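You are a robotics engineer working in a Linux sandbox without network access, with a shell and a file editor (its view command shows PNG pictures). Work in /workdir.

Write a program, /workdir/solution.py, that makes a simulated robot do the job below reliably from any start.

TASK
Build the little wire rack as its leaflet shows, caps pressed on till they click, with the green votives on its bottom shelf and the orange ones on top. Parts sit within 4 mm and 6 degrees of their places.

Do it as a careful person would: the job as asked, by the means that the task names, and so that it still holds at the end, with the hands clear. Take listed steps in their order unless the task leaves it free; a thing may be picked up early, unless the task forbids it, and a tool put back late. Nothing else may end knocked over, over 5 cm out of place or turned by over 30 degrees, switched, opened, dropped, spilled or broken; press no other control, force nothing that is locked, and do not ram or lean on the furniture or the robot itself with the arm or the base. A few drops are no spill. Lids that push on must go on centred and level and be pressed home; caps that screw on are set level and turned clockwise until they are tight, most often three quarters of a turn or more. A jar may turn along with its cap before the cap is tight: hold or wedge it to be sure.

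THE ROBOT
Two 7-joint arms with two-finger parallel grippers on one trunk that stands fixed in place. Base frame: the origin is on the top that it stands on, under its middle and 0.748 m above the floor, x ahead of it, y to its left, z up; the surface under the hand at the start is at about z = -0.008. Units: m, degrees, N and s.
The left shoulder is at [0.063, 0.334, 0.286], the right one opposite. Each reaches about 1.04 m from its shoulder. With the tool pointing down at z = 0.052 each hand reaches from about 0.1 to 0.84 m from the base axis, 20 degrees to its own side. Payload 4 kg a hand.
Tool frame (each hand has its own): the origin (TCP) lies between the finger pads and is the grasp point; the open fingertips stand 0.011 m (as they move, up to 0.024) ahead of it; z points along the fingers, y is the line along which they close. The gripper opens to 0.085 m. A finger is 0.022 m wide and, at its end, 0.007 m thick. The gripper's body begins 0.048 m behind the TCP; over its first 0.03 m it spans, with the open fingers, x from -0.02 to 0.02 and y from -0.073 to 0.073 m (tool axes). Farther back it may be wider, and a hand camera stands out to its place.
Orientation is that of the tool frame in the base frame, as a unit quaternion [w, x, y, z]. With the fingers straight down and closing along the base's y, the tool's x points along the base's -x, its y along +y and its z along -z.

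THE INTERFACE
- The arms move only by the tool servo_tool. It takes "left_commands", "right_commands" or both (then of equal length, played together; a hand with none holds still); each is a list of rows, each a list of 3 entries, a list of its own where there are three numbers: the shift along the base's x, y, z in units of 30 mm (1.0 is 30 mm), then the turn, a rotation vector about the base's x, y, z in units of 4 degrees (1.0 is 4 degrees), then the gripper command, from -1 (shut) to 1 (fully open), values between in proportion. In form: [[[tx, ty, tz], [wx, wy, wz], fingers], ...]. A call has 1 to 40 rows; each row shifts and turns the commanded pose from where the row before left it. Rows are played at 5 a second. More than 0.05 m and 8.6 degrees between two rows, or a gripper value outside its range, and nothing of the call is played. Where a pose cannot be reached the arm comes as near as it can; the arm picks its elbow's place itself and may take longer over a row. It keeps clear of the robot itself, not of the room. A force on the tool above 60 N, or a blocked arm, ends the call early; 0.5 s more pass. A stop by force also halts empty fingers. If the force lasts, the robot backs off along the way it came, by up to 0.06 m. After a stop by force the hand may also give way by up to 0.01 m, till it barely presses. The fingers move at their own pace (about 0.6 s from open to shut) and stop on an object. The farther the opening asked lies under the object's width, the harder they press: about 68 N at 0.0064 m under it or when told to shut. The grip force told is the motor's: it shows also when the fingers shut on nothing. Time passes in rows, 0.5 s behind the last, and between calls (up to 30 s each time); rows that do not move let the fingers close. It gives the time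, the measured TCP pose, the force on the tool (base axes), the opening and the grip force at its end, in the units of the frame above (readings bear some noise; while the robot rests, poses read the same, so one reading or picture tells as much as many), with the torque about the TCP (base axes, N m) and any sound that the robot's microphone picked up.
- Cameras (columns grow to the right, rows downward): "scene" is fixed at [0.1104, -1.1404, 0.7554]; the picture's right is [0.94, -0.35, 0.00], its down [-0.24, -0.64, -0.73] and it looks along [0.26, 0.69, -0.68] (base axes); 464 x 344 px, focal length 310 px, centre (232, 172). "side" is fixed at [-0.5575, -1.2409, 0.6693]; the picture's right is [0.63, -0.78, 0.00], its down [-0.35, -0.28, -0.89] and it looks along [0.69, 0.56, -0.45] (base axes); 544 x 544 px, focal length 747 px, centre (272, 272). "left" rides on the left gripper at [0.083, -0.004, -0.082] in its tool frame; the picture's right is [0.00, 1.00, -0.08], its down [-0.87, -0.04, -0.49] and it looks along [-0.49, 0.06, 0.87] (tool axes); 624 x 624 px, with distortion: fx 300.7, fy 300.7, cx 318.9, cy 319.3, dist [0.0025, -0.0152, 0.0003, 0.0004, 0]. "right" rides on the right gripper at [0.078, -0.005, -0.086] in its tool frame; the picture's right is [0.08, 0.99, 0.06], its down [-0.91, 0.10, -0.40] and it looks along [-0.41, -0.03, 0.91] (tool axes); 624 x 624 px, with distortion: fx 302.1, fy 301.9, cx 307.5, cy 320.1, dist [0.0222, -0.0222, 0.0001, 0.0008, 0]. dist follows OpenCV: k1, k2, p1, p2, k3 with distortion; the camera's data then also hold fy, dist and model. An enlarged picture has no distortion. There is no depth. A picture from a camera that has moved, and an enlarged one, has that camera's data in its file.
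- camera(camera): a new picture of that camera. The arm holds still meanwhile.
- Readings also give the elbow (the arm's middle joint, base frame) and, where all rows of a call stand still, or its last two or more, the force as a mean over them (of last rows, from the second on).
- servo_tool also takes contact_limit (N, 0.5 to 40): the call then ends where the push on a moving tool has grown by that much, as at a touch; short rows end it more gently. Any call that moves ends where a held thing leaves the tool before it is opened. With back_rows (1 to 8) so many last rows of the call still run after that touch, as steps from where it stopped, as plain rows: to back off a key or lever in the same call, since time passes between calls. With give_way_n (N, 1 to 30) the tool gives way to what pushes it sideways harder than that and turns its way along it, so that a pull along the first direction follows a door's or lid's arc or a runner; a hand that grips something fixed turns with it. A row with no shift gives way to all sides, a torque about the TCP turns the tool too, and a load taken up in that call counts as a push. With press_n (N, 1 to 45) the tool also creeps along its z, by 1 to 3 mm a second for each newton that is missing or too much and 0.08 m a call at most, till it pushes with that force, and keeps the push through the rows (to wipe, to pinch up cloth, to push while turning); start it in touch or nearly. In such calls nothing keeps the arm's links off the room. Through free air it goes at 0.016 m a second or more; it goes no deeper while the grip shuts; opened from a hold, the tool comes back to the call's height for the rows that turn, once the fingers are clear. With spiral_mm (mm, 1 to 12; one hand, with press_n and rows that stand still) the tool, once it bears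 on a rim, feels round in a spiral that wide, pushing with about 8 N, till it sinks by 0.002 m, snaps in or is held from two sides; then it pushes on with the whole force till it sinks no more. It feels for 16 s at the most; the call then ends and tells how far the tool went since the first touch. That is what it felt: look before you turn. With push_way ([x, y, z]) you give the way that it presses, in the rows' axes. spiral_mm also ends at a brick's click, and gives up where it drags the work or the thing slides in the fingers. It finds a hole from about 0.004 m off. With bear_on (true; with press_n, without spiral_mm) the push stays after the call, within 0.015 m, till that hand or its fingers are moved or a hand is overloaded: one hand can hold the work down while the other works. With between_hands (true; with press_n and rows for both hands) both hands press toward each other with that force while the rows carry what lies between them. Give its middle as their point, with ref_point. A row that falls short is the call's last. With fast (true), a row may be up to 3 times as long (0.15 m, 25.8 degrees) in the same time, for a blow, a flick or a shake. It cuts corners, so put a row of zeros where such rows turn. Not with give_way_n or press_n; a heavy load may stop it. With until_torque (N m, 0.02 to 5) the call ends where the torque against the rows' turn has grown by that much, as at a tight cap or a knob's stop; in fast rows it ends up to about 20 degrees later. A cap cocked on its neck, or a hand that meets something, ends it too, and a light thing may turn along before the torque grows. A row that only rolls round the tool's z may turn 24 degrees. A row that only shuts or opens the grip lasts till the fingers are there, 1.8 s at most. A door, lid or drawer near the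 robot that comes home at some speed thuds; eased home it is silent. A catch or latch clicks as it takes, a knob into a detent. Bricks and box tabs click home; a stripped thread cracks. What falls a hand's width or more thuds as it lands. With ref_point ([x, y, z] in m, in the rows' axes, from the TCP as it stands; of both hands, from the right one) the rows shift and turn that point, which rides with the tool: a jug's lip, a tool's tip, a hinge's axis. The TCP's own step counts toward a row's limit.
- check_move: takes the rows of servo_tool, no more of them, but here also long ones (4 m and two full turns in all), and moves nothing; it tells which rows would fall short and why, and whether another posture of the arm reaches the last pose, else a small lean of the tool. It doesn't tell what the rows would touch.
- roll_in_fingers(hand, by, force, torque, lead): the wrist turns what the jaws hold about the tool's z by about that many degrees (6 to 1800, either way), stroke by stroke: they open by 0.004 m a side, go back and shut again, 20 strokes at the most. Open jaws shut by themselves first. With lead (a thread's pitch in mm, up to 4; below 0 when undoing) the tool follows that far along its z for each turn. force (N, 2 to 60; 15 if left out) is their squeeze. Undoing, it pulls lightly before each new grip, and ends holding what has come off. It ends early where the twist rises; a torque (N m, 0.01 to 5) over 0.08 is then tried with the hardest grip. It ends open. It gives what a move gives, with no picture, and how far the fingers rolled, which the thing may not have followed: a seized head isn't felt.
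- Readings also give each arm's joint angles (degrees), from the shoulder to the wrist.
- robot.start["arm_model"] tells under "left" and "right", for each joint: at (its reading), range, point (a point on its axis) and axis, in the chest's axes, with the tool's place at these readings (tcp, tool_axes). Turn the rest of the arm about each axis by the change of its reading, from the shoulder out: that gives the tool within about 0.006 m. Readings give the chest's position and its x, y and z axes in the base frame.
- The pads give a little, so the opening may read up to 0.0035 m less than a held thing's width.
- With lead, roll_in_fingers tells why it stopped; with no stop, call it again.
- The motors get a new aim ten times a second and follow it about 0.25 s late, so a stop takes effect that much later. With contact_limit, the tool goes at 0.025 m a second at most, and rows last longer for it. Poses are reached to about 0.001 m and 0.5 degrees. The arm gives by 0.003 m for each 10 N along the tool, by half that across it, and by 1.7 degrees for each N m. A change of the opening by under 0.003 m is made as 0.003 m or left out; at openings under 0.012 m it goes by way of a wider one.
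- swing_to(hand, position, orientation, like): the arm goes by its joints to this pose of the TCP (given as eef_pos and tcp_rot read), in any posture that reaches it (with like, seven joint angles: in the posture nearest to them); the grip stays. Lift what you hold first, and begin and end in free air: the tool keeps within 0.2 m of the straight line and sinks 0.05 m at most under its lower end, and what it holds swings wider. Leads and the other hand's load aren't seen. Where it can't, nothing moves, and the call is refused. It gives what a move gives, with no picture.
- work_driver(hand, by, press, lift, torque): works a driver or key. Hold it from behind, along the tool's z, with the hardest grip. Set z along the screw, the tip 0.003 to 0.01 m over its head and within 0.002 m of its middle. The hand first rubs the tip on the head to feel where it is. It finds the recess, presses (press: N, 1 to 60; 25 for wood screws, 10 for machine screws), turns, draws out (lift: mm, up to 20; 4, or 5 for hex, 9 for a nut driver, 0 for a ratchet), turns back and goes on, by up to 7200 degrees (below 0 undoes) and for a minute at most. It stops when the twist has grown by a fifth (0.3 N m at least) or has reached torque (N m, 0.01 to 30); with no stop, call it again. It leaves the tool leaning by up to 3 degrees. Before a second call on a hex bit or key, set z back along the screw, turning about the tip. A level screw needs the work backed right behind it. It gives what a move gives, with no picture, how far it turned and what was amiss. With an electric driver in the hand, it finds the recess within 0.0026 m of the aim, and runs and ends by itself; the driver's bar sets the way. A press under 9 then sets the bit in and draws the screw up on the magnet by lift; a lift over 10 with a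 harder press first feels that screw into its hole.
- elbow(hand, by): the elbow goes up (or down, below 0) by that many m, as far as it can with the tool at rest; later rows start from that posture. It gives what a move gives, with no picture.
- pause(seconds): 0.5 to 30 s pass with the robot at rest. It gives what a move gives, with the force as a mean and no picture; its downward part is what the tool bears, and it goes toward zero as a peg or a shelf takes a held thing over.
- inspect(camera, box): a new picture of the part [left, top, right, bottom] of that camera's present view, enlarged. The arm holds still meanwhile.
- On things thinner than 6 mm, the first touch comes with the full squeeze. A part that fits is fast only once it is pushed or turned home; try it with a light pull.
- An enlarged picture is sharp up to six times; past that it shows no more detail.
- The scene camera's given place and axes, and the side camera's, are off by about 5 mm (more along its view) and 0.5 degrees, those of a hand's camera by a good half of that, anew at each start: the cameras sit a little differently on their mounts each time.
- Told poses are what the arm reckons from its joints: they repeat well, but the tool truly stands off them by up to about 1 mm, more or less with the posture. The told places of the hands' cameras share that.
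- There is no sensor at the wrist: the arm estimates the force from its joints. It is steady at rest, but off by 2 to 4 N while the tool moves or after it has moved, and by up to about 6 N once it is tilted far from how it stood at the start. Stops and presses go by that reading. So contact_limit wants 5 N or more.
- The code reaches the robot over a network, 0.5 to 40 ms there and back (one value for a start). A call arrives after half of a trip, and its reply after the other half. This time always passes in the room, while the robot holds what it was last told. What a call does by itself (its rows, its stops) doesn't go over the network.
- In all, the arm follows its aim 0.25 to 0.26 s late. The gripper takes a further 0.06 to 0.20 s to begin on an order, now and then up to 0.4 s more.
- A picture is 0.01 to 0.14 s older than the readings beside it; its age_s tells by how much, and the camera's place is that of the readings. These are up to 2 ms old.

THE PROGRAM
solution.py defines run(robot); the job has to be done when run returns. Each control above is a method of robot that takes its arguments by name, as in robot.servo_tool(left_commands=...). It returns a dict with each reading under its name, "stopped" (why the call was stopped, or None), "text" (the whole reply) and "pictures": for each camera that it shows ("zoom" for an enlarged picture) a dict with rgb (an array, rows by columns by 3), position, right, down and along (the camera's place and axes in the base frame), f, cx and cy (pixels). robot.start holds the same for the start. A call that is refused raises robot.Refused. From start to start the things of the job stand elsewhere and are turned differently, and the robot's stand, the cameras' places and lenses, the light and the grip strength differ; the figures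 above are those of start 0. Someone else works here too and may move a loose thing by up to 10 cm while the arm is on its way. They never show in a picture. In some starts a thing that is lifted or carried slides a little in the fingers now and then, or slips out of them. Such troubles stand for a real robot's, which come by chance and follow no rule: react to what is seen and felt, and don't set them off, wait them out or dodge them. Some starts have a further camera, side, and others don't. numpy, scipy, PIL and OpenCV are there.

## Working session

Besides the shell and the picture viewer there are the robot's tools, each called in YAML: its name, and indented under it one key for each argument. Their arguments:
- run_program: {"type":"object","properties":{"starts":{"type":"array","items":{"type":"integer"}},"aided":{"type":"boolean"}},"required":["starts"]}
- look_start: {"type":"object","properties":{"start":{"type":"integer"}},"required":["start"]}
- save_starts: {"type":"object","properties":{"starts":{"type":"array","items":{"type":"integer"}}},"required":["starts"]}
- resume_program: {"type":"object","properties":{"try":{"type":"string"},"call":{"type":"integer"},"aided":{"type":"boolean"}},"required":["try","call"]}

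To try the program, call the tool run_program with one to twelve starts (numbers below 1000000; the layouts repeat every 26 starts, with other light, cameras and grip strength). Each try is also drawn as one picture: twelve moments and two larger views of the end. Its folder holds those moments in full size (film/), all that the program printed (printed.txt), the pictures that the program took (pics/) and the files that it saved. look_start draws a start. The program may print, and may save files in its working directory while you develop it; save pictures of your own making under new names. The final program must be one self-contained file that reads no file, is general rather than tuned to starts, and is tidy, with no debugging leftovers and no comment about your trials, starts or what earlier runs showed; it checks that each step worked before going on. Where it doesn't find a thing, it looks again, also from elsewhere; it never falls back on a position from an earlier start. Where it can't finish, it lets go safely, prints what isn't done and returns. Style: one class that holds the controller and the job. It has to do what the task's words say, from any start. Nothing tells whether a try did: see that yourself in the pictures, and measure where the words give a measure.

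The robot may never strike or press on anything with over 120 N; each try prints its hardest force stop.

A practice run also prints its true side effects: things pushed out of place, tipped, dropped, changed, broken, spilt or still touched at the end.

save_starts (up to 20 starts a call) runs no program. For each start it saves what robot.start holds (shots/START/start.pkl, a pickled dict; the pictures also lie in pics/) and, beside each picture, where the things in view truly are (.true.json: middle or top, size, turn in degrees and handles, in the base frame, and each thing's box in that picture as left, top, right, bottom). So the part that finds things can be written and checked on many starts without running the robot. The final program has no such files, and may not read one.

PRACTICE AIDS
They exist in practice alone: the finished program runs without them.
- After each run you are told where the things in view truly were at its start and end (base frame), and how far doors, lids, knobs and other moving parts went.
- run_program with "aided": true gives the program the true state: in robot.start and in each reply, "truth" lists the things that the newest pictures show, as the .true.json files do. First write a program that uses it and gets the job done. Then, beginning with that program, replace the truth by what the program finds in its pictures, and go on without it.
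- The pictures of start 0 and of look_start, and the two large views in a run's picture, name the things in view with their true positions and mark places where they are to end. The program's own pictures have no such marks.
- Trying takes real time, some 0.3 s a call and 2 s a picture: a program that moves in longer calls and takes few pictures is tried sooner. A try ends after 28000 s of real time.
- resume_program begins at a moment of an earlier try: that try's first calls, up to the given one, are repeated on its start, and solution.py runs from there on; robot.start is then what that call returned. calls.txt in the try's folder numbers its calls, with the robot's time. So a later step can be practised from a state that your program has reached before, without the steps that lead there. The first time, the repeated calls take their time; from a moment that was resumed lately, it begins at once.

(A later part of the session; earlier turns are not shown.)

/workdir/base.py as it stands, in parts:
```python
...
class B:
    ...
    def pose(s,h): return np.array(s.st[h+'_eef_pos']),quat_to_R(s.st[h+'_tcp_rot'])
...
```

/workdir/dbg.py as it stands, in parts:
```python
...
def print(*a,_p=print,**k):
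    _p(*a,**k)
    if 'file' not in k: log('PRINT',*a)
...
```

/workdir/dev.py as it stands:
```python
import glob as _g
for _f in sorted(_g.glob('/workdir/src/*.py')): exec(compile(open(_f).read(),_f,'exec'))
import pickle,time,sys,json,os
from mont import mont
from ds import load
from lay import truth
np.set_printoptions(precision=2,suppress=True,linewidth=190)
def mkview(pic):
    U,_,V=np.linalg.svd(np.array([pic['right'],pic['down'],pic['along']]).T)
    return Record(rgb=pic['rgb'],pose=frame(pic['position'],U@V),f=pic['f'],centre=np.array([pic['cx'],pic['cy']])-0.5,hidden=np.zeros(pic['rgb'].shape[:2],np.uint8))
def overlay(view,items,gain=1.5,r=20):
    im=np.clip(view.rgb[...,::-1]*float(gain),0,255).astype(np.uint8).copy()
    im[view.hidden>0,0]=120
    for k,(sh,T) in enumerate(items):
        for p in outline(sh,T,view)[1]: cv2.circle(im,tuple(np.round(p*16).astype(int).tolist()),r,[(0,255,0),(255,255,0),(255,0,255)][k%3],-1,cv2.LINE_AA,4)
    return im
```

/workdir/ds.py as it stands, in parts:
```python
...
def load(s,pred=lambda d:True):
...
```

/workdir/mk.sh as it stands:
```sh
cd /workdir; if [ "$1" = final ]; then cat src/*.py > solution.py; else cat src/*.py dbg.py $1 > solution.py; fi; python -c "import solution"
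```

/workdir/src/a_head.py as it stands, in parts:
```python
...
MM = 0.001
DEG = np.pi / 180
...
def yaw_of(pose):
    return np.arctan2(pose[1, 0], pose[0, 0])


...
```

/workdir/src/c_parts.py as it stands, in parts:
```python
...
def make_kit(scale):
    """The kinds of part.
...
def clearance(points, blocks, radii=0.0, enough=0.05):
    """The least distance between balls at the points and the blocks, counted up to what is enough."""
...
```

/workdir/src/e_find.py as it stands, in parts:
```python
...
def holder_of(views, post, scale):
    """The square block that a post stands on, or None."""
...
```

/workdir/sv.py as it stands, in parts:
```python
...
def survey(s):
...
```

```bash
cd /workdir && (timeout 570 python s6.py 4 5 6 7 8 9 10 11 12 14 > /tmp/a.txt 2>&1 &) ; timeout 570 python s6.py 15 16 18 19 20 21 22 23 24 25 > /tmp/b.txt 2>&1; sleep 8; cat /tmp/a.txt /tmp/b.txt
```

```text
4 r1 s0.978 fo1 28 e1|sh2 27 e1|lo4 16 e1|sh4 21 e1|vo4 32 e1|ca4 34 e0|ra2 37 e1| HSSSoS 16+19s she:0/20/6/c0 she:0/20/6/c1
5 r1 s0.952 fo1 18 e1|sh2 27 e1|lo4 12 e1|sh4 13 e1|vo4 30 e1|ca4 27 e0|ra2 32 e1| HSoSSS 17+22s sheL:0/20/5/c0 she:0/20/5/c0
6 r1 s1.075 fo1 26 e0|sh2 32 e1|lo4 21 e1|sh4 17 e1|vo4 31 e1|ca4 27 e0|ra2 33 e1| HSSSS 16+18s sheL:0/20/6/c0 sheL:0/20/6/c0
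7 r1 s1.031 fo1 24 e1|sh2 25 e1|lo4 16 e1|sh4 13 e1|vo4 30 e0|ca4 32 e0|ra2 32 e1| HSSSS 16+20s she:0/20/6/c0 she:0/20/6/c0
8 r1 s0.935 fo1 29 e1|sh2 29 e1|lo4 14 e1|sh4 22 e1|vo4 30 e1|ca4 32 e0|ra2 17 e2| HSSSS 16+18s she:0/20/5/c0 she:0/20/5/c0
9 r1 s0.980 fo1 20 e0|sh2 33 e1|lo4 10 e1|sh4 10 e1|vo4 22 e1|ca4 35 e0|ra2 39 e1| HoSSSS 19+24s sheL:0/20/6/c0 sheL:0/20/6/c0
10 r1 s1.027 fo1 21 e1|sh2 31 e1|lo4 12 e1|sh4 18 e1|vo4 34 e1|ca4 28 e0|ra2 38 e1| HSS 17+31s sheL:0/20/6/c0 she:0/14/6/c0
11 r1 s1.047 fo1 29 e0|sh2 30 e1|lo4 21 e1|sh4 20 e1|vo4 30 e1|ca4 15 e0|ra2 33 e1| HSSSS 16+20s she:0/20/6/c0 she:0/20/6/c1
12 r1 s0.978 fo1 22 e1|sh2 33 e1|lo4 18 e1|sh4 18 e1|vo4 29 e2|ca4 33 e0|ra2 22 e3| HSSSS 18+22s she:0/20/6/c0 she:0/20/6/c0
14 r1 s1.038 fo1 24 e1|sh2 26 e1|lo4 15 e1|sh4 12 e1|vo4 29 e1|ca4 30 e0|ra2 31 e1| HSSSS 15+17s she:0/20/6/c0 she:0/20/6/c0
15 r1 s0.952 fo1 20 e0|sh2 30 e0|lo4 15 e0|sh4 16 e1|vo4 30 e1|ca4 33 e0|ra2 17 e1| HoSSS 16+24s she:0/20/5/c0 she:0/20/5/c0
16 r1 s1.013 fo1 31 e1|sh2 25 e2|lo4 13 e1|sh4 11 e1|vo4 29 e1|ca4 26 e0|ra2 35 e2| HSSSS 16+26s cap>L:9/15/20 cap>:27/18/18 she:0/20/6/c0 she:0/20/6/c0
18 r1 s0.935 fo1 19 e0|sh2 28 e1|lo4 22 e1|sh4 19 e1|vo4 27 e1|ca4 27 e0|ra2 33 e1| HSSSS 17+24s she:0/20/5/c0 she:0/20/5/c0
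19 r1 s0.939 fo1 20 e1|sh2 33 e0|lo4 16 e1|sh4 12 e1|vo4 25 e1|ca4 29 e0|ra2 36 e1| HSSoSS 16+24s sheL:0/20/5/c0 she:0/20/5/c0
20 r1 s0.934 fo1 20 e1|sh2 26 e1|lo4 9 e1|sh4 15 e1|vo4 27 e1|ca4 25 e0|ra2 36 e1| HSSSS 17+18s sheL:0/15/5/c1 sheL:0/20/5/c0
21 r1 s1.031 fo1 30 e1|sh2 30 e0|lo4 20 e1|sh4 19 e1|vo4 27 e0|ca4 32 e0|ra2 33 e1| HooSSS 18+21s she:0/20/6/c0 she:0/20/6/c0
22 r1 s0.988 fo1 19 e1|sh2 26 e1|lo4 16 e1|sh4 15 e1|vo4 27 e1|ca4 29 e0|ra2 32 e0| HSSSS 16+19s she:0/20/6/c0 she:0/20/6/c0
23 r1 s1.000 fo1 25 e0|sh2 31 e1|lo4 16 e1|sh4 17 e1|vo4 32 e1|ca4 27 e0|ra2 16 e1| HSSoSS 16+22s she:0/20/6/c0 she:0/20/6/c0
24 r1 s0.954 fo1 19 e0|sh2 26 e1|lo4 17 e1|sh4 17 e1|vo4 28 e1|ca4 29 e0|ra2 38 e1| HSSSS 17+25s she:0/18/5/c0 she:0/20/5/c1
25 r1 s1.009 fo1 17 e1|sh2 31 e1|lo4 15 e1|sh4 10 e1|vo4 28 e1|ca4 30 e0|ra2 33 e1| HSSSS 14+16s she:0/20/6/c0 she:0/20/6/c0
```

```bash
cd /workdir && python - <<'E'
import cv2,numpy as np
ims=[cv2.imread(f'found/{n}.png') for n in (0,10,21)]
print(ims[0].shape)
cv2.imwrite('v/a.png',np.hstack([np.clip(i[80:680,80:440]*1.3,0,255).astype(np.uint8) for i in ims]))
E
sh mk.sh
```

```text
(775, 486, 3)
```

View /workdir/v/a.png

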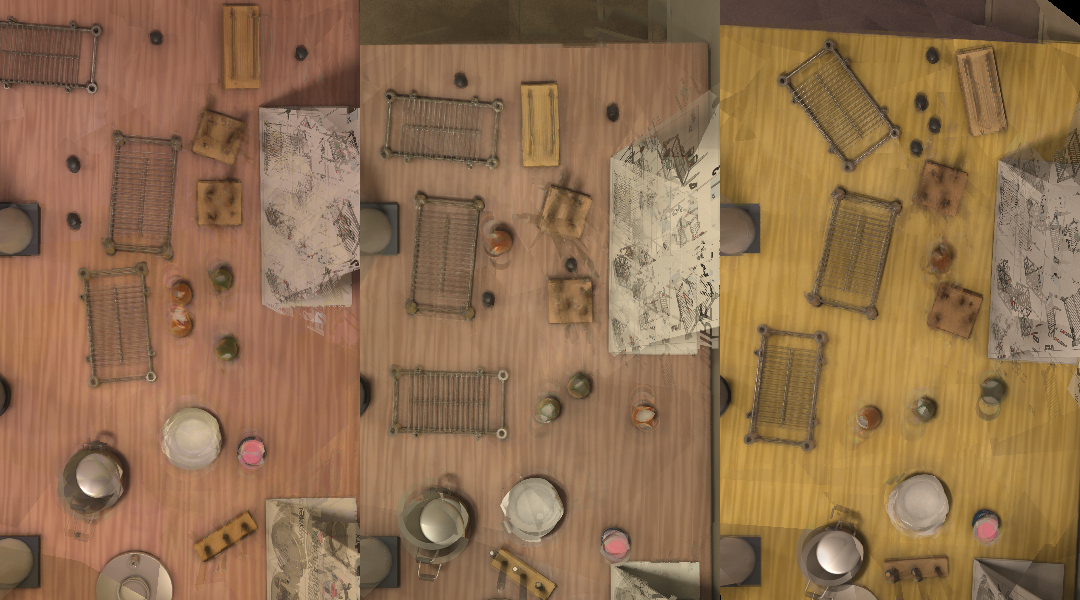

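```bash
cd /workdir && cat > s7.py <<'E'
from sv import *
cv2.setNumThreads(1)
for n in map(int,sys.argv[1:]):
    V=survey(n)[0];F=pickle.load(open(f'found/{n}.pkl','rb'));kit=make_kit(F['scale'])
    for name in('long post','short post'):
        P=[Record(kind=kit[k],pose=T) for k,T in F['parts'] if k==name]
        print(n,name,np.mean([p.pose[:3,3] for p in P],0)/MM)
        for p in P:
            b=holder_of(V,p,F['scale']);print('   ',p.pose[:3,3]/MM,b and (b.pose[:3,3]/MM,round(yaw_of(b.pose)/DEG),b.half/MM,[round(clearance(q.pose[None,:3,3],[b])/MM,1) for q in P]))
E
python s7.py 0 21
```

```text
0 long post [ 477.63 -462.66    7.1 ]
    [ 454.76 -390.06    7.28] (array([ 478.22, -384.78,   -0.19]), -1, array([43.45, 43.45,  7.47]), [np.float64(0.0), np.float64(-0.1), 50.0, 50.0])
    [ 493.12 -421.76    7.16] (array([ 478.13, -384.64,   -0.31]), 88, array([43.45, 43.45,  7.47]), [np.float64(0.1), np.float64(0.0), 50.0, 50.0])
    [ 446.85 -518.18    6.93] (array([ 477.38, -515.75,   -0.54]), 19, array([43.45, 43.45,  7.47]), [50.0, np.float64(40.4), np.float64(0.0), np.float64(0.1)])
    [ 515.8  -520.64    7.04] (array([ 477.33, -515.76,   -0.43]), 19, array([43.45, 43.45,  7.47]), [50.0, np.float64(40.5), np.float64(-0.1), np.float64(-0.0)])
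0 short post [ 476.68 -447.19    7.3 ]
    [ 457.49 -559.78    7.42] (array([ 472.4 , -517.64,   -0.04]), 19, array([43.45, 43.45,  7.47]), [np.float64(0.0), 50.0, 50.0, np.float64(-0.3)])
    [ 495.25 -381.92    7.28] (array([ 478.43, -384.61,   -0.19]), 89, array([43.45, 43.45,  7.47]), [50.0, np.float64(-0.0), np.float64(0.0), 50.0])
    [ 462.27 -347.09    7.33] (array([ 478.19, -384.79,   -0.14]), -1, array([43.45, 43.45,  7.47]), [50.0, np.float64(-0.0), np.float64(0.0), 50.0])
    [ 491.72 -499.97    7.17] (array([ 477.65, -515.86,   -0.3 ]), 18, array([43.45, 43.45,  7.47]), [np.float64(0.3), 50.0, 50.0, np.float64(-0.0)])
21 long post [ 475.74 -363.55   14.55]
    [ 439.14 -389.99   14.62] None
    [ 479.69 -195.63   14.44] None
    [ 508.55 -442.95   14.47] (array([ 481.26, -412.32,    6.99]), 16, array([43.52, 43.52,  7.48]), [np.float64(0.2), 50.0, np.float64(0.0), np.float64(0.2)])
    [ 475.58 -425.62   14.64] (array([ 480.79, -412.95,    7.17]), 16, array([43.52, 43.52,  7.48]), [np.float64(-0.0), 50.0, np.float64(-0.2), np.float64(0.0)])
21 short post [ 499.05 -213.45   14.64]
    [ 480.73 -376.93   14.71] (array([ 480.26, -413.22,    7.24]), 17, array([43.52, 43.52,  7.48]), [np.float64(0.0), 50.0, 50.0, 50.0])
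    [ 515.46 -182.38   14.66] (array([ 507.08, -168.69,    7.18]), 20, array([43.52, 43.52,  7.48]), [50.0, np.float64(-0.0), np.float64(-0.0), np.float64(-0.1)])
    [ 467.11 -145.39   14.64] (array([ 503.67, -167.12,    7.16]), 20, array([43.52, 43.52,  7.48]), [50.0, np.float64(0.0), np.float64(-0.0), np.float64(-0.1)])
    [ 532.89 -149.11   14.53] (array([ 507.97, -168.89,    7.05]), 20, array([43.52, 43.52,  7.48]), [50.0, np.float64(0.1), np.float64(0.1), np.float64(-0.0)])
```

run_program:
  starts: [58,60,61,64,65,66,67,68,69,70,71,72]

```text
start 58: the program ran to its end; ended at 1070 s after 749 calls; force stops 0; side effects: none; picture: runs/021_start58/film.png
truly, at the start (base frame, m): footed wire shelf middle [0.268, -0.065, 0.01], turned 16.0 degrees; long post middle [0.477, -0.069, 0.071], turned -77.0 degrees; long post middle [0.494, 0.012, 0.071], turned 160.0 degrees; long post middle [0.493, -0.173, 0.071], turned 138.0 degrees; long post middle [0.457, -0.181, 0.071], turned -168.0 degrees; small wire shelf middle [0.271, 0.21, -0.001], turned -93.0 degrees; short post middle [0.508, -0.018, 0.056], turned -137.0 degrees; short post middle [0.522, -0.161, 0.056], turned -112.0 degrees; short post middle [0.457, -0.029, 0.056], turned 145.0 degrees; short post middle [0.505, -0.204, 0.056], turned 153.0 degrees; small wire shelf middle [0.344, -0.367, -0.001], turned -86.0 degrees; guard rail middle [0.503, -0.383, 0.02], turned 97.0 degrees; guard rail middle [0.46, -0.388, 0.02], turned 97.0 degrees; green votive middle [0.44, 0.274, 0.018], turned 177.0 degrees; green votive middle [0.418, 0.167, 0.018], turned -87.0 degrees; orange votive middle [0.493, 0.137, 0.018], turned 85.0 degrees
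truly, at the end (base frame, m): footed wire shelf middle [0.268, -0.065, 0.01], turned 17.0 degrees; long post middle [0.394, -0.091, 0.078], turned -90.0 degrees; long post middle [0.177, -0.155, 0.078], turned 117.0 degrees; long post middle [0.143, -0.04, 0.078], turned 109.0 degrees; long post middle [0.359, 0.025, 0.078], turned -166.0 degrees; small wire shelf middle [0.268, -0.065, 0.119], turned -163.0 degrees; short post middle [0.178, -0.155, 0.177], turned 180.0 degrees; short post middle [0.359, 0.025, 0.177], turned -110.0 degrees; short post middle [0.393, -0.09, 0.177], turned 131.0 degrees; short post middle [0.143, -0.04, 0.177], turned 125.0 degrees; small wire shelf middle [0.269, -0.065, 0.203], turned -163.0 degrees; guard rail middle [0.288, -0.13, 0.223], turned -163.0 degrees; guard rail middle [0.249, -0.001, 0.223], turned -163.0 degrees; green votive middle [0.304, -0.055, 0.04], turned 131.0 degrees; green votive middle [0.231, -0.076, 0.04], turned -126.0 degrees; orange votive middle [0.231, -0.076, 0.237], turned 87.0 degrees
The rack is built and stocked.

start 60: the program ran to its end; ended at 892 s after 634 calls; force stops 0; side effects: none; picture: runs/021_start60/film.png
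truly, at the start (base frame, m): footed wire shelf middle [0.363, -0.423, 0.01], turned -87.0 degrees; long post middle [0.509, -0.477, 0.064], turned -1.0 degrees; long post middle [0.468, -0.354, 0.064], turned -18.0 degrees; long post middle [0.5, -0.356, 0.064], turned 13.0 degrees; long post middle [0.492, -0.515, 0.064], turned 93.0 degrees; small wire shelf middle [0.221, -0.192, 0.0], turned -111.0 degrees; short post middle [0.514, -0.533, 0.05], turned 41.0 degrees; short post middle [0.521, -0.31, 0.05], turned -19.0 degrees; short post middle [0.455, -0.305, 0.05], turned 10.0 degrees; short post middle [0.473, -0.495, 0.05], turned 100.0 degrees; small wire shelf middle [0.365, -0.704, 0.0], turned -91.0 degrees; guard rail middle [0.568, -0.673, 0.019], turned 100.0 degrees; guard rail middle [0.531, -0.68, 0.019], turned 100.0 degrees; green votive middle [0.374, -0.279, 0.017], turned -76.0 degrees; green votive middle [0.506, -0.201, 0.017], turned -110.0 degrees; orange votive middle [0.546, -0.02, 0.017], turned -12.0 degrees
truly, at the end (base frame, m): footed wire shelf middle [0.363, -0.423, 0.01], turned -87.0 degrees; long post middle [0.421, -0.518, 0.069], turned -13.0 degrees; long post middle [0.316, -0.524, 0.069], turned -45.0 degrees; long post middle [0.305, -0.328, 0.069], turned 16.0 degrees; long post middle [0.409, -0.322, 0.069], turned 111.0 degrees; small wire shelf middle [0.363, -0.423, 0.178], turned 93.0 degrees; short post middle [0.317, -0.524, 0.155], turned 29.0 degrees; short post middle [0.421, -0.519, 0.155], turned -45.0 degrees; short post middle [0.41, -0.323, 0.155], turned 13.0 degrees; short post middle [0.305, -0.328, 0.155], turned 120.0 degrees; small wire shelf middle [0.363, -0.423, 0.105], turned -87.0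 degrees; guard rail middle [0.42, -0.42, 0.195], turned 93.0 degrees; guard rail middle [0.303, -0.427, 0.195], turned 93.0 degrees; green votive middle [0.364, -0.457, 0.036], turned 123.0 degrees; green votive middle [0.362, -0.39, 0.036], turned -151.0 degrees; orange votive middle [0.366, -0.457, 0.208], turned -69.0 degrees
The rack is built and stocked.

start 61: the program ran to its end; ended at 940 s after 637 calls; force stops 0; side effects: none; picture: runs/021_start61/film.png
truly, at the start (base frame, m): footed wire shelf middle [0.205, 0.06, 0.008], turned -93.0 degrees; long post middle [0.484, 0.152, 0.064], turned 112.0 degrees; long post middle [0.435, 0.177, 0.064], turned 51.0 degrees; long post middle [0.468, -0.093, 0.064], turned 125.0 degrees; long post middle [0.435, -0.098, 0.064], turned 19.0 degrees; small wire shelf middle [0.267, 0.333, -0.002], turned -72.0 degrees; short post middle [0.431, -0.051, 0.05], turned 91.0 degrees; short post middle [0.479, 0.185, 0.05], turned 51.0 degrees; short post middle [0.47, -0.058, 0.05], turned 64.0 degrees; short post middle [0.463, 0.126, 0.05], turned 52.0 degrees; small wire shelf middle [0.265, -0.237, -0.002], turned -97.0 degrees; guard rail middle [0.545, -0.237, 0.017], turned 97.0 degrees; guard rail middle [0.506, -0.242, 0.017], turned 97.0 degrees; green votive middle [0.409, 0.328, 0.016], turned -100.0 degrees; green votive middle [0.417, 0.401, 0.016], turned -177.0 degrees; orange votive middle [0.484, 0.033, 0.016], turned -69.0 degrees
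truly, at the end (base frame, m): footed wire shelf middle [0.205, 0.06, 0.008], turned -93.0 degrees; long post middle [0.145, -0.04, 0.07], turned 95.0 degrees; long post middle [0.255, -0.045, 0.07], turned 4.0 degrees; long post middle [0.155, 0.166, 0.07], turned 137.0 degrees; long post middle [0.265, 0.16, 0.07], turned 31.0 degrees; small wire shelf middle [0.204, 0.06, 0.184], turned 87.0 degrees; short post middle [0.255, -0.045, 0.16], turned 72.0 degrees; short post middle [0.264, 0.16, 0.16], turned 34.0 degrees; short post middle [0.145, -0.04, 0.16], turned 32.0 degrees; short post middle [0.155, 0.166, 0.16], turned 18.0 degrees; small wire shelf middle [0.205, 0.06, 0.108], turned -93.0 degrees; guard rail middle [0.143, 0.063, 0.202], turned 87.0 degrees; guard rail middle [0.266, 0.057, 0.202], turned 87.0 degrees; green votive middle [0.207, 0.096, 0.035], turned -162.0 degrees; green votive middle [0.203, 0.025, 0.035], turned 105.0 degrees; orange votive middle [0.206, 0.096, 0.216], turned -41.0 degrees
The rack is built and stocked.

start 64: the program ran to its end; ended at 1048 s after 735 calls; force stops 0; side effects: none; picture: runs/021_start64/film.png
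truly, at the start (base frame, m): footed wire shelf middle [0.237, -0.386, 0.01], turned 92.0 degrees; long post middle [0.523, -0.343, 0.066], turned -34.0 degrees; long post middle [0.5, -0.507, 0.066], turned 41.0 degrees; long post middle [0.475, -0.371, 0.066], turned -9.0 degrees; long post middle [0.458, -0.348, 0.066], turned 160.0 degrees; small wire shelf middle [0.188, -0.09, 0.0], turned -168.0 degrees; short post middle [0.507, -0.552, 0.052], turned 41.0 degrees; short post middle [0.485, -0.318, 0.052], turned -111.0 degrees; short post middle [0.532, -0.506, 0.052], turned -74.0 degrees; short post middle [0.549, -0.532, 0.052], turned -86.0 degrees; small wire shelf middle [0.343, -0.673, 0.0], turned -92.0 degrees; guard rail middle [0.505, -0.687, 0.019], turned 100.0 degrees; guard rail middle [0.467, -0.694, 0.019], turned 100.0 degrees; green votive middle [0.382, -0.374, 0.018], turned 135.0 degrees; green votive middle [0.462, -0.079, 0.018], turned -123.0 degrees; orange votive middle [0.612, -0.056, 0.018], turned 174.0 degrees
truly, at the end (base frame, m): footed wire shelf middle [0.237, -0.387, 0.01], turned 92.0 degrees; long post middle [0.288, -0.283, 0.072], turned -17.0 degrees; long post middle [0.295, -0.488, 0.072], turned 28.0 degrees; long post middle [0.179, -0.286, 0.072], turned 67.0 degrees; long post middle [0.185, -0.491, 0.072], turned 117.0 degrees; small wire shelf middle [0.237, -0.387, 0.11], turned 92.0 degrees; short post middle [0.179, -0.286, 0.162], turned 88.0 degrees; short post middle [0.185, -0.491, 0.162], turned -169.0 degrees; short post middle [0.295, -0.488, 0.162], turned -87.0 degrees; short post middle [0.288, -0.283, 0.162], turned -54.0 degrees; small wire shelf middle [0.237, -0.387, 0.186], turned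 -88.0 degrees; guard rail middle [0.175, -0.388, 0.204], turned 92.0 degrees; guard rail middle [0.298, -0.384, 0.204], turned 92.0 degrees; green votive middle [0.235, -0.353, 0.037], turned 107.0 degrees; green votive middle [0.237, -0.423, 0.037], turned 179.0 degrees; orange votive middle [0.238, -0.422, 0.217], turned 116.0 degrees
Setback: a votive is not where it should be; looking again.
The rack is built and stocked.

start 65: the program ran to its end; ended at 1106 s after 787 calls; force stops 0; side effects: none; picture: runs/021_start65/film.png
truly, at the start (base frame, m): footed wire shelf middle [0.209, -0.026, 0.016], turned 84.0 degrees; long post middle [0.449, 0.067, 0.076], turned -129.0 degrees; long post middle [0.446, 0.017, 0.076], turned 51.0 degrees; long post middle [0.359, -0.179, 0.076], turned -56.0 degrees; long post middle [0.361, -0.228, 0.076], turned 98.0 degrees; small wire shelf middle [0.245, 0.208, 0.006], turned 171.0 degrees; short post middle [0.473, 0.085, 0.061], turned -68.0 degrees; short post middle [0.397, -0.165, 0.061], turned -6.0 degrees; short post middle [0.418, -0.209, 0.061], turned -110.0 degrees; short post middle [0.472, 0.043, 0.061], turned 55.0 degrees; small wire shelf middle [0.195, -0.304, 0.006], turned -94.0 degrees; guard rail middle [0.511, -0.311, 0.026], turned 83.0 degrees; guard rail middle [0.47, -0.306, 0.026], turned 83.0 degrees; green votive middle [0.475, 0.266, 0.024], turned -129.0 degrees; green votive middle [0.436, -0.082, 0.024], turned -155.0 degrees; orange votive middle [0.562, 0.26, 0.024], turned 12.0 degrees
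truly, at the end (base frame, m): footed wire shelf middle [0.208, -0.026, 0.016], turned 84.0 degrees; long post middle [0.278, 0.076, 0.082], turned -150.0 degrees; long post middle [0.138, -0.128, 0.082], turned 14.0 degrees; long post middle [0.162, 0.089, 0.082], turned -63.0 degrees; long post middle [0.254, -0.141, 0.082], turned 92.0 degrees; small wire shelf middle [0.208, -0.025, 0.203], turned -96.0 degrees; short post middle [0.162, 0.089, 0.177], turned -111.0 degrees; short post middle [0.254, -0.14, 0.177], turned -14.0 degrees; short post middle [0.278, 0.076, 0.177], turned -67.0 degrees; short post middle [0.138, -0.127, 0.177], turned 7.0 degrees; small wire shelf middle [0.208, -0.026, 0.122], turned -96.0 degrees; guard rail middle [0.273, -0.032, 0.222], turned 84.0 degrees; guard rail middle [0.144, -0.018, 0.222], turned 84.0 degrees; green votive middle [0.204, -0.064, 0.045], turned 165.0 degrees; green votive middle [0.212, 0.01, 0.045], turned -176.0 degrees; orange votive middle [0.203, -0.064, 0.236], turned -54.0 degrees
Setback: a short post slipped out of the fingers; looking again.
The rack is built and stocked.

start 66: the program ran to its end; ended at 902 s after 641 calls; force stops 0; side effects: none; picture: runs/021_start66/film.png
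truly, at the start (base frame, m): footed wire shelf middle [0.32, -0.33, 0.01], turned -91.0 degrees; long post middle [0.485, -0.266, 0.069], turned -149.0 degrees; long post middle [0.474, -0.386, 0.069], turned 70.0 degrees; long post middle [0.454, -0.358, 0.069], turned -38.0 degrees; long post middle [0.492, -0.209, 0.069], turned -2.0 degrees; small wire shelf middle [0.302, -0.058, -0.001], turned -89.0 degrees; short post middle [0.51, -0.247, 0.054], turned 0.0 degrees; short post middle [0.496, -0.41, 0.054], turned 154.0 degrees; short post middle [0.499, -0.354, 0.054], turned -32.0 degrees; short post middle [0.449, -0.245, 0.054], turned -109.0 degrees; small wire shelf middle [0.236, -0.592, -0.001], turned 125.0 degrees; guard rail middle [0.454, -0.568, 0.019], turned 96.0 degrees; guard rail middle [0.413, -0.572, 0.019], turned 96.0 degrees; green votive middle [0.606, 0.026, 0.018], turned -77.0 degrees; green votive middle [0.496, 0.056, 0.018], turned -152.0 degrees; orange votive middle [0.445, -0.042, 0.018], turned -94.0 degrees
truly, at the end (base frame, m): footed wire shelf middle [0.32, -0.33, 0.01], turned -91.0 degrees; long post middle [0.38, -0.222, 0.075], turned -134.0 degrees; long post middle [0.26, -0.438, 0.075], turned 54.0 degrees; long post middle [0.377, -0.439, 0.075], turned -55.0 degrees; long post middle [0.264, -0.22, 0.075], turned -18.0 degrees; small wire shelf middle [0.32, -0.329, 0.196], turned -91.0 degrees; short post middle [0.376, -0.439, 0.17], turned -30.0 degrees; short post middle [0.26, -0.437, 0.17], turned 139.0 degrees; short post middle [0.264, -0.22, 0.17], turned -2.0 degrees; short post middle [0.38, -0.222, 0.17], turned -110.0 degrees; small wire shelf middle [0.321, -0.33, 0.115], turned -91.0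 degrees; guard rail middle [0.386, -0.33, 0.215], turned 89.0 degrees; guard rail middle [0.253, -0.328, 0.215], turned 89.0 degrees; green votive middle [0.318, -0.367, 0.038], turned -108.0 degrees; green votive middle [0.32, -0.293, 0.038], turned 177.0 degrees; orange votive middle [0.32, -0.291, 0.229], turned -125.0 degrees
The rack is built and stocked.

start 67: the program ran to its end; ended at 1114 s after 814 calls; force stops 0; side effects: none; picture: runs/021_start67/film.png
truly, at the start (base frame, m): footed wire shelf middle [0.223, -0.355, 0.017], turned -98.0 degrees; long post middle [0.418, -0.471, 0.071], turned 46.0 degrees; long post middle [0.429, -0.44, 0.071], turned 37.0 degrees; long post middle [0.391, -0.418, 0.071], turned 10.0 degrees; long post middle [0.378, -0.222, 0.071], turned -156.0 degrees; small wire shelf middle [0.203, -0.011, 0.007], turned 167.0 degrees; short post middle [0.435, -0.27, 0.057], turned 169.0 degrees; short post middle [0.42, -0.238, 0.057], turned 143.0 degrees; short post middle [0.387, -0.449, 0.057], turned 147.0 degrees; short post middle [0.394, -0.286, 0.057], turned -19.0 degrees; small wire shelf middle [0.249, -0.646, 0.007], turned -97.0 degrees; guard rail middle [0.441, -0.677, 0.025], turned 79.0 degrees; guard rail middle [0.403, -0.67, 0.025], turned 79.0 degrees; green votive middle [0.385, 0.028, 0.024], turned -88.0 degrees; green votive middle [0.159, -0.183, 0.024], turned -20.0 degrees; orange votive middle [0.441, -0.122, 0.024], turned 100.0 degrees
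truly, at the end (base frame, m): footed wire shelf middle [0.222, -0.355, 0.017], turned -98.0 degrees; long post middle [0.288, -0.264, 0.076], turned 82.0 degrees; long post middle [0.262, -0.461, 0.076], turned 14.0 degrees; long post middle [0.156, -0.447, 0.076], turned -87.0 degrees; long post middle [0.183, -0.249, 0.076], turned -178.0 degrees; small wire shelf middle [0.223, -0.355, 0.113], turned 82.0 degrees; short post middle [0.183, -0.249, 0.164], turned -169.0 degrees; short post middle [0.156, -0.447, 0.164], turned 77.0 degrees; short post middle [0.261, -0.461, 0.164], turned 139.0 degrees; short post middle [0.288, -0.264, 0.164], turned -12.0 degrees; small wire shelf middle [0.222, -0.355, 0.187], turned -98.0 degrees; guard rail middle [0.281, -0.363, 0.205], turned 82.0 degrees; guard rail middle [0.163, -0.347, 0.205], turned 82.0 degrees; green votive middle [0.227, -0.323, 0.043], turned -126.0 degrees; green votive middle [0.218, -0.391, 0.043], turned 29.0 degrees; orange votive middle [0.227, -0.322, 0.218], turned 77.0 degrees
Setback: a long post is not where it should be; looking again.
Setback: a votive is not where it should be; looking again.
The rack is built and stocked.

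start 68: the program ran to its end; ended at 1096 s after 755 calls; force stops 0; side effects: none; picture: runs/021_start68/film.png
truly, at the start (base frame, m): footed wire shelf middle [0.293, -0.43, 0.009], turned -93.0 degrees; long post middle [0.462, -0.533, 0.066], turned -88.0 degrees; long post middle [0.415, -0.354, 0.066], turned -53.0 degrees; long post middle [0.445, -0.31, 0.066], turned -116.0 degrees; long post middle [0.416, -0.523, 0.066], turned 19.0 degrees; small wire shelf middle [0.228, -0.115, -0.002], turned -78.0 degrees; short post middle [0.466, -0.33, 0.052], turned -40.0 degrees; short post middle [0.443, -0.483, 0.052], turned 171.0 degrees; short post middle [0.469, -0.5, 0.052], turned 43.0 degrees; short post middle [0.407, -0.317, 0.052], turned -12.0 degrees; small wire shelf middle [0.059, -0.627, -0.002], turned -5.0 degrees; guard rail middle [0.401, -0.69, 0.018], turned 72.0 degrees; guard rail middle [0.362, -0.678, 0.018], turned 72.0 degrees; green votive middle [0.374, -0.236, 0.017], turned -63.0 degrees; green votive middle [0.453, -0.175, 0.017], turned 103.0 degrees; orange votive middle [0.473, -0.027, 0.017], turned -132.0 degrees
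truly, at the end (base frame, m): footed wire shelf middle [0.293, -0.43, 0.009], turned -94.0 degrees; long post middle [0.23, -0.533, 0.073], turned -107.0 degrees; long post middle [0.343, -0.54, 0.073], turned -87.0 degrees; long post middle [0.356, -0.328, 0.073], turned -120.0 degrees; long post middle [0.243, -0.321, 0.073], turned 45.0 degrees; small wire shelf middle [0.294, -0.43, 0.19], turned 86.0 degrees; short post middle [0.243, -0.321, 0.165], turned -44.0 degrees; short post middle [0.231, -0.533, 0.165], turned 136.0 degrees; short post middle [0.343, -0.54, 0.165], turned 24.0 degrees; short post middle [0.356, -0.328, 0.165], turned -15.0 degrees; small wire shelf middle [0.293, -0.43, 0.111], turned 86.0 degrees; guard rail middle [0.229, -0.426, 0.208], turned 86.0 degrees; guard rail middle [0.357, -0.434, 0.208], turned 86.0 degrees; green votive middle [0.291, -0.467, 0.037], turned -81.0 degrees; green votive middle [0.295, -0.395, 0.037], turned 69.0 degrees; orange votive middle [0.296, -0.395, 0.222], turned 180.0 degrees
The rack is built and stocked.

start 69: the program ran to its end; ended at 983 s after 696 calls; force stops 0; side effects: none; picture: runs/021_start69/film.png
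truly, at the start (base frame, m): footed wire shelf middle [0.24, -0.069, 0.015], turned -96.0 degrees; long post middle [0.439, -0.02, 0.073], turned 3.0 degrees; long post middle [0.475, -0.041, 0.073], turned 156.0 degrees; long post middle [0.419, -0.095, 0.073], turned 152.0 degrees; long post middle [0.403, -0.125, 0.073], turned 48.0 degrees; small wire shelf middle [0.25, 0.212, 0.004], turned -134.0 degrees; short post middle [0.467, -0.12, 0.058], turned -144.0 degrees; short post middle [0.491, -0.011, 0.058], turned 69.0 degrees; short post middle [0.466, 0.012, 0.058], turned 115.0 degrees; short post middle [0.467, -0.153, 0.058], turned 26.0 degrees; small wire shelf middle [0.194, -0.345, 0.004], turned -93.0 degrees; guard rail middle [0.474, -0.404, 0.024], turned 77.0 degrees; guard rail middle [0.435, -0.395, 0.024], turned 77.0 degrees; green votive middle [0.534, 0.265, 0.022], turned -115.0 degrees; green votive middle [0.433, 0.227, 0.022], turned 122.0 degrees; orange votive middle [0.538, 0.167, 0.022], turned 88.0 degrees
truly, at the end (base frame, m): footed wire shelf middle [0.24, -0.069, 0.015], turned -97.0 degrees; long post middle [0.196, 0.043, 0.079], turned -18.0 degrees; long post middle [0.172, -0.169, 0.079], turned 120.0 degrees; long post middle [0.31, 0.03, 0.079], turned 146.0 degrees; long post middle [0.285, -0.182, 0.079], turned 42.0 degrees; small wire shelf middle [0.241, -0.069, 0.197], turned 83.0 degrees; short post middle [0.285, -0.183, 0.172], turned -165.0 degrees; short post middle [0.196, 0.043, 0.172], turned 47.0 degrees; short post middle [0.172, -0.17, 0.172], turned 83.0 degrees; short post middle [0.31, 0.031, 0.172], turned 20.0 degrees; small wire shelf middle [0.241, -0.069, 0.118], turned -97.0 degrees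; guard rail middle [0.178, -0.061, 0.216], turned 83.0 degrees; guard rail middle [0.305, -0.076, 0.216], turned 83.0 degrees; green votive middle [0.246, -0.033, 0.043], turned -166.0 degrees; green votive middle [0.238, -0.106, 0.043], turned 70.0 degrees; orange votive middle [0.237, -0.104, 0.23], turned 96.0 degrees
The rack is built and stocked.

start 70: the program ran to its end; ended at 1075 s after 723 calls; force stops 0; side effects: none; picture: runs/021_start70/film.png
truly, at the start (base frame, m): footed wire shelf middle [0.225, -0.308, 0.012], turned -102.0 degrees; long post middle [0.358, -0.255, 0.065], turned -177.0 degrees; long post middle [0.381, -0.534, 0.065], turned 39.0 degrees; long post middle [0.344, -0.49, 0.065], turned -101.0 degrees; long post middle [0.357, -0.314, 0.065], turned -4.0 degrees; small wire shelf middle [0.191, -0.104, 0.002], turned -8.0 degrees; short post middle [0.37, -0.287, 0.052], turned 167.0 degrees; short post middle [0.387, -0.242, 0.052], turned 178.0 degrees; short post middle [0.415, -0.478, 0.052], turned -55.0 degrees; short post middle [0.371, -0.506, 0.052], turned 44.0 degrees; small wire shelf middle [0.206, -0.604, 0.002], turned 70.0 degrees; guard rail middle [0.42, -0.661, 0.02], turned 78.0 degrees; guard rail middle [0.384, -0.653, 0.02], turned 78.0 degrees; green votive middle [0.398, -0.399, 0.019], turned 53.0 degrees; green votive middle [0.409, 0.006, 0.019], turned 14.0 degrees; orange votive middle [0.278, 0.042, 0.019], turned -84.0 degrees
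truly, at the end (base frame, m): footed wire shelf middle [0.225, -0.309, 0.012], turned -102.0 degrees; long post middle [0.195, -0.202, 0.071], turned 171.0 degrees; long post middle [0.255, -0.416, 0.071], turned 43.0 degrees; long post middle [0.297, -0.224, 0.071], turned -53.0 degrees; long post middle [0.153, -0.394, 0.071], turned 44.0 degrees; small wire shelf middle [0.226, -0.309, 0.18], turned -102.0 degrees; short post middle [0.153, -0.393, 0.157], turned 126.0 degrees; short post middle [0.195, -0.202, 0.157], turned -149.0 degrees; short post middle [0.255, -0.416, 0.157], turned -51.0 degrees; short post middle [0.297, -0.224, 0.157], turned 92.0 degrees; small wire shelf middle [0.225, -0.309, 0.107], turned -102.0 degrees; guard rail middle [0.283, -0.321, 0.197], turned 78.0 degrees; guard rail middle [0.168, -0.297, 0.197], turned -102.0 degrees; green votive middle [0.231, -0.276, 0.038], turned 26.0 degrees; green votive middle [0.218, -0.342, 0.038], turned -13.0 degrees; orange votive middle [0.219, -0.342, 0.21], turned -142.0 degrees
The rack is built and stocked.

start 71: the program ran to its end; ended at 966 s after 675 calls; force stops 0; side effects: none; picture: runs/021_start71/film.png
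truly, at the start (base frame, m): footed wire shelf middle [0.247, -0.223, 0.013], turned -106.0 degrees; long post middle [0.451, -0.142, 0.067], turned 150.0 degrees; long post middle [0.46, -0.185, 0.067], turned -45.0 degrees; long post middle [0.439, -0.335, 0.067], turned -109.0 degrees; long post middle [0.41, -0.147, 0.067], turned -108.0 degrees; small wire shelf middle [0.226, -0.011, 0.003], turned -161.0 degrees; short post middle [0.474, -0.335, 0.054], turned -172.0 degrees; short post middle [0.459, -0.369, 0.054], turned 84.0 degrees; short post middle [0.427, -0.372, 0.054], turned 142.0 degrees; short post middle [0.42, -0.183, 0.054], turned -116.0 degrees; small wire shelf middle [0.114, -0.509, 0.003], turned -165.0 degrees; guard rail middle [0.474, -0.478, 0.022], turned 87.0 degrees; guard rail middle [0.436, -0.476, 0.022], turned 87.0 degrees; green votive middle [0.454, -0.254, 0.02], turned 18.0 degrees; green votive middle [0.489, 0.13, 0.02], turned 173.0 degrees; orange votive middle [0.408, 0.086, 0.02], turned -11.0 degrees
truly, at the end (base frame, m): footed wire shelf middle [0.249, -0.224, 0.013], turned -107.0 degrees; long post middle [0.227, -0.115, 0.072], turned 134.0 degrees; long post middle [0.271, -0.334, 0.072], turned -62.0 degrees; long post middle [0.17, -0.304, 0.072], turned 175.0 degrees; long post middle [0.327, -0.145, 0.072], turned -110.0 degrees; small wire shelf middle [0.249, -0.225, 0.108], turned -107.0 degrees; short post middle [0.171, -0.304, 0.159], turned -156.0 degrees; short post middle [0.227, -0.115, 0.159], turned 144.0 degrees; short post middle [0.327, -0.145, 0.159], turned -179.0 degrees; short post middle [0.271, -0.334, 0.159], turned -132.0 degrees; small wire shelf middle [0.25, -0.225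, 0.182], turned -107.0 degrees; guard rail middle [0.306, -0.241, 0.199], turned 73.0 degrees; guard rail middle [0.193, -0.208, 0.199], turned -106.0 degrees; green votive middle [0.259, -0.193, 0.039], turned -43.0 degrees; green votive middle [0.239, -0.258, 0.039], turned 127.0 degrees; orange votive middle [0.241, -0.257, 0.212], turned -43.0 degrees
The rack is built and stocked.

start 72: the program ran to its end; ended at 1052 s after 769 calls; force stops 0; side effects: none; picture: runs/021_start72/film.png
truly, at the start (base frame, m): footed wire shelf middle [0.282, -0.087, 0.014], turned -92.0 degrees; long post middle [0.385, -0.247, 0.067], turned -154.0 degrees; long post middle [0.436, -0.031, 0.067], turned 151.0 degrees; long post middle [0.416, -0.012, 0.067], turned -178.0 degrees; long post middle [0.423, -0.276, 0.067], turned -54.0 degrees; small wire shelf middle [0.335, 0.198, 0.004], turned -126.0 degrees; short post middle [0.454, -0.052, 0.054], turned -56.0 degrees; short post middle [0.478, 0.007, 0.054], turned -94.0 degrees; short post middle [0.42, -0.22, 0.054], turned 17.0 degrees; short post middle [0.446, -0.255, 0.054], turned -52.0 degrees; small wire shelf middle [0.23, -0.365, 0.004], turned 93.0 degrees; guard rail middle [0.514, -0.381, 0.022], turned 105.0 degrees; guard rail middle [0.478, -0.39, 0.022], turned 105.0 degrees; green votive middle [0.56, 0.151, 0.021], turned -108.0 degrees; green votive middle [0.536, 0.243, 0.021], turned -124.0 degrees; orange votive middle [0.469, 0.108, 0.021], turned -84.0 degrees
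truly, at the end (base frame, m): footed wire shelf middle [0.281, -0.084, 0.014], turned -93.0 degrees; long post middle [0.233, 0.017, 0.073], turned -157.0 degrees; long post middle [0.224, -0.18, 0.073], turned 118.0 degrees; long post middle [0.328, -0.185, 0.073], turned 165.0 degrees; long post middle [0.338, 0.011, 0.073], turned -11.0 degrees; small wire shelf middle [0.281, -0.084, 0.182], turned 87.0 degrees; short post middle [0.233, 0.017, 0.159], turned -74.0 degrees; short post middle [0.224, -0.179, 0.159], turned -127.0 degrees; short post middle [0.328, -0.184, 0.159], turned 14.0 degrees; short post middle [0.337, 0.011, 0.159], turned -40.0 degrees; small wire shelf middle [0.281, -0.084, 0.109], turned 87.0 degrees; guard rail middle [0.34, -0.087, 0.199], turned -92.0 degrees; guard rail middle [0.222, -0.082, 0.199], turned -93.0 degrees; green votive middle [0.282, -0.052, 0.039], turned -96.0 degrees; green votive middle [0.279, -0.118, 0.039], turned -171.0 degrees; orange votive middle [0.282, -0.051, 0.211], turned -87.0 degrees
Setback: the fingers missed a cap; looking again.
The rack is built and stocked.
```

```bash
cd /workdir && rm -rf src_v3 && cp -r src src_v3; for n in 64 65 67 72; do echo == $n; grep -n "PRINT\|SURVEY\|!!" runs/021_start$n/log.txt | cut -c1-330; done; grep -h END runs/021_*/log.txt; ls runs/021_start65
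```

```text
== 64
49:122|82 SURVEY 0.9759 -6.0 [('fo', 71), ('sh', 85), ('sh', 81), ('lo', 65), ('lo', 65), ('lo', 62), ('lo', 58), ('sh', 65), ('sh', 62), ('sh', 61), ('sh', 57), ('vo', 89), ('vo', 88), ('vo', 88), ('vo', 85), ('ca', 91), ('ca', 90), ('ca', 90), ('ca', 76), ('ra', 82), ('ra', 69)] MB 272 real 198
189:248|312 !! locate a votive is not where it should be
190:248|312 !! pick a votive is not where it should be
191:248|312 PRINT Setback: a votive is not where it should be; looking again.
209:289|341 SURVEY 0.9759 -6.0 [('sh', 85), ('sh', 81), ('sh', 65), ('sh', 62), ('sh', 61), ('sh', 57), ('vo', 88), ('vo', 85), ('ca', 91), ('ca', 90), ('ca', 90), ('ca', 76), ('ra', 82), ('ra', 69), ('vo', 86)] MB 272 real 455
665:731|1041 PRINT The rack is built and stocked.
== 65
48:121|83 SURVEY 1.0379 -1.5 [('fo', 69), ('sh', 80), ('sh', 80), ('lo', 66), ('lo', 61), ('lo', 59), ('lo', 59), ('sh', 64), ('sh', 63), ('sh', 61), ('sh', 58), ('vo', 88), ('vo', 88), ('vo', 87), ('vo', 85), ('ca', 85), ('ca', 84), ('ca', 84), ('ca', 81), ('ra', 73), ('ra', 55)] MB 289 real 170
316:374|489 !! fly a short post slipped out of the fingers
317:374|489 !! put a short post slipped out of the fingers
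318:374|489 PRINT Setback: a short post slipped out of the fingers; looking again.
338:417|521 SURVEY 1.0379 -1.5 [('sh', 80), ('vo', 88), ('vo', 87), ('ca', 85), ('ca', 84), ('ca', 84), ('ca', 81), ('ra', 73), ('ra', 55), ('sh', 57)] MB 289 real 653
718:783|1098 PRINT The rack is built and stocked.
== 67
49:122|81 SURVEY 0.9513 -0.1 [('fo', 67), ('sh', 84), ('sh', 78), ('lo', 63), ('lo', 56), ('lo', 56), ('lo', 55), ('sh', 62), ('sh', 62), ('sh', 59), ('sh', 57), ('vo', 94), ('vo', 90), ('vo', 89), ('vo', 88), ('ca', 91), ('ca', 88), ('ca', 87), ('ca', 86), ('ra', 76), ('ra', 68)] MB 276 real 195
92:160|162 !! locate a long post is not where it should be
93:160|162 !! pick a long post is not where it should be
94:160|162 PRINT Setback: a long post is not where it should be; looking again.
112:201|190 SURVEY 0.9513 -0.1 [('sh', 84), ('sh', 78), ('sh', 62), ('sh', 62), ('sh', 59), ('vo', 94), ('vo', 90), ('vo', 89), ('vo', 88), ('ca', 91), ('ca', 88), ('ca', 87), ('ca', 86), ('ra', 76), ('ra', 68), ('lo', 60), ('lo', 58), ('lo', 54), ('sh', 56)] MB 276 real 301
227:304|356 !! locate a votive is not where it should be
228:304|356 !! pick a votive is not where it should be
229:304|356 PRINT Setback: a votive is not where it should be; looking again.
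251:349|394 SURVEY 0.9513 -0.1 [('sh', 84), ('sh', 78), ('sh', 62), ('sh', 62), ('sh', 59), ('vo', 94), ('vo', 88), ('ca', 91), ('ca', 88), ('ca', 87), ('ca', 86), ('ra', 76), ('ra', 68), ('sh', 56), ('vo', 90)] MB 276 real 510
722:811|1108 PRINT The rack is built and stocked.
== 72
49:122|80 SURVEY 0.9346 -1.1 [('fo', 68), ('sh', 88), ('sh', 81), ('lo', 54), ('lo', 53), ('lo', 52), ('lo', 47), ('sh', 61), ('sh', 56), ('sh', 56), ('sh', 51), ('vo', 91), ('vo', 89), ('vo', 88), ('vo', 88), ('ca', 88), ('ca', 87), ('ca', 85), ('ca', 82), ('ra', 79), ('ra', 79)] MB 269 real 175
440:506|660 !! pick the fingers missed a cap
441:506|660 PRINT Setback: the fingers missed a cap; looking again.
456:544|681 SURVEY 0.9346 -1.1 [('vo', 91), ('vo', 89), ('ca', 88), ('ca', 82), ('ra', 79), ('ra', 79), ('ca', 87)] MB 269 real 982
695:765|1043 PRINT The rack is built and stocked.
749|1070 END real 1879 cpu 51 MB 269
634|892 END real 1261 cpu 54 MB 273
637|940 END real 1289 cpu 62 MB 281
735|1048 END real 1495 cpu 65 MB 272
787|1106 END real 1949 cpu 64 MB 289
641|902 END real 1238 cpu 55 MB 283
814|1114 END real 1639 cpu 70 MB 276
755|1096 END real 1774 cpu 63 MB 280
696|983 END real 1666 cpu 63 MB 286
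723|1075 END real 1876 cpu 63 MB 274
675|966 END real 1458 cpu 59 MB 280
769|1052 END real 1707 cpu 59 MB 269
calls.txt
film
film.png
log.txt
o
pics
printed.txt
solution.py
st
```

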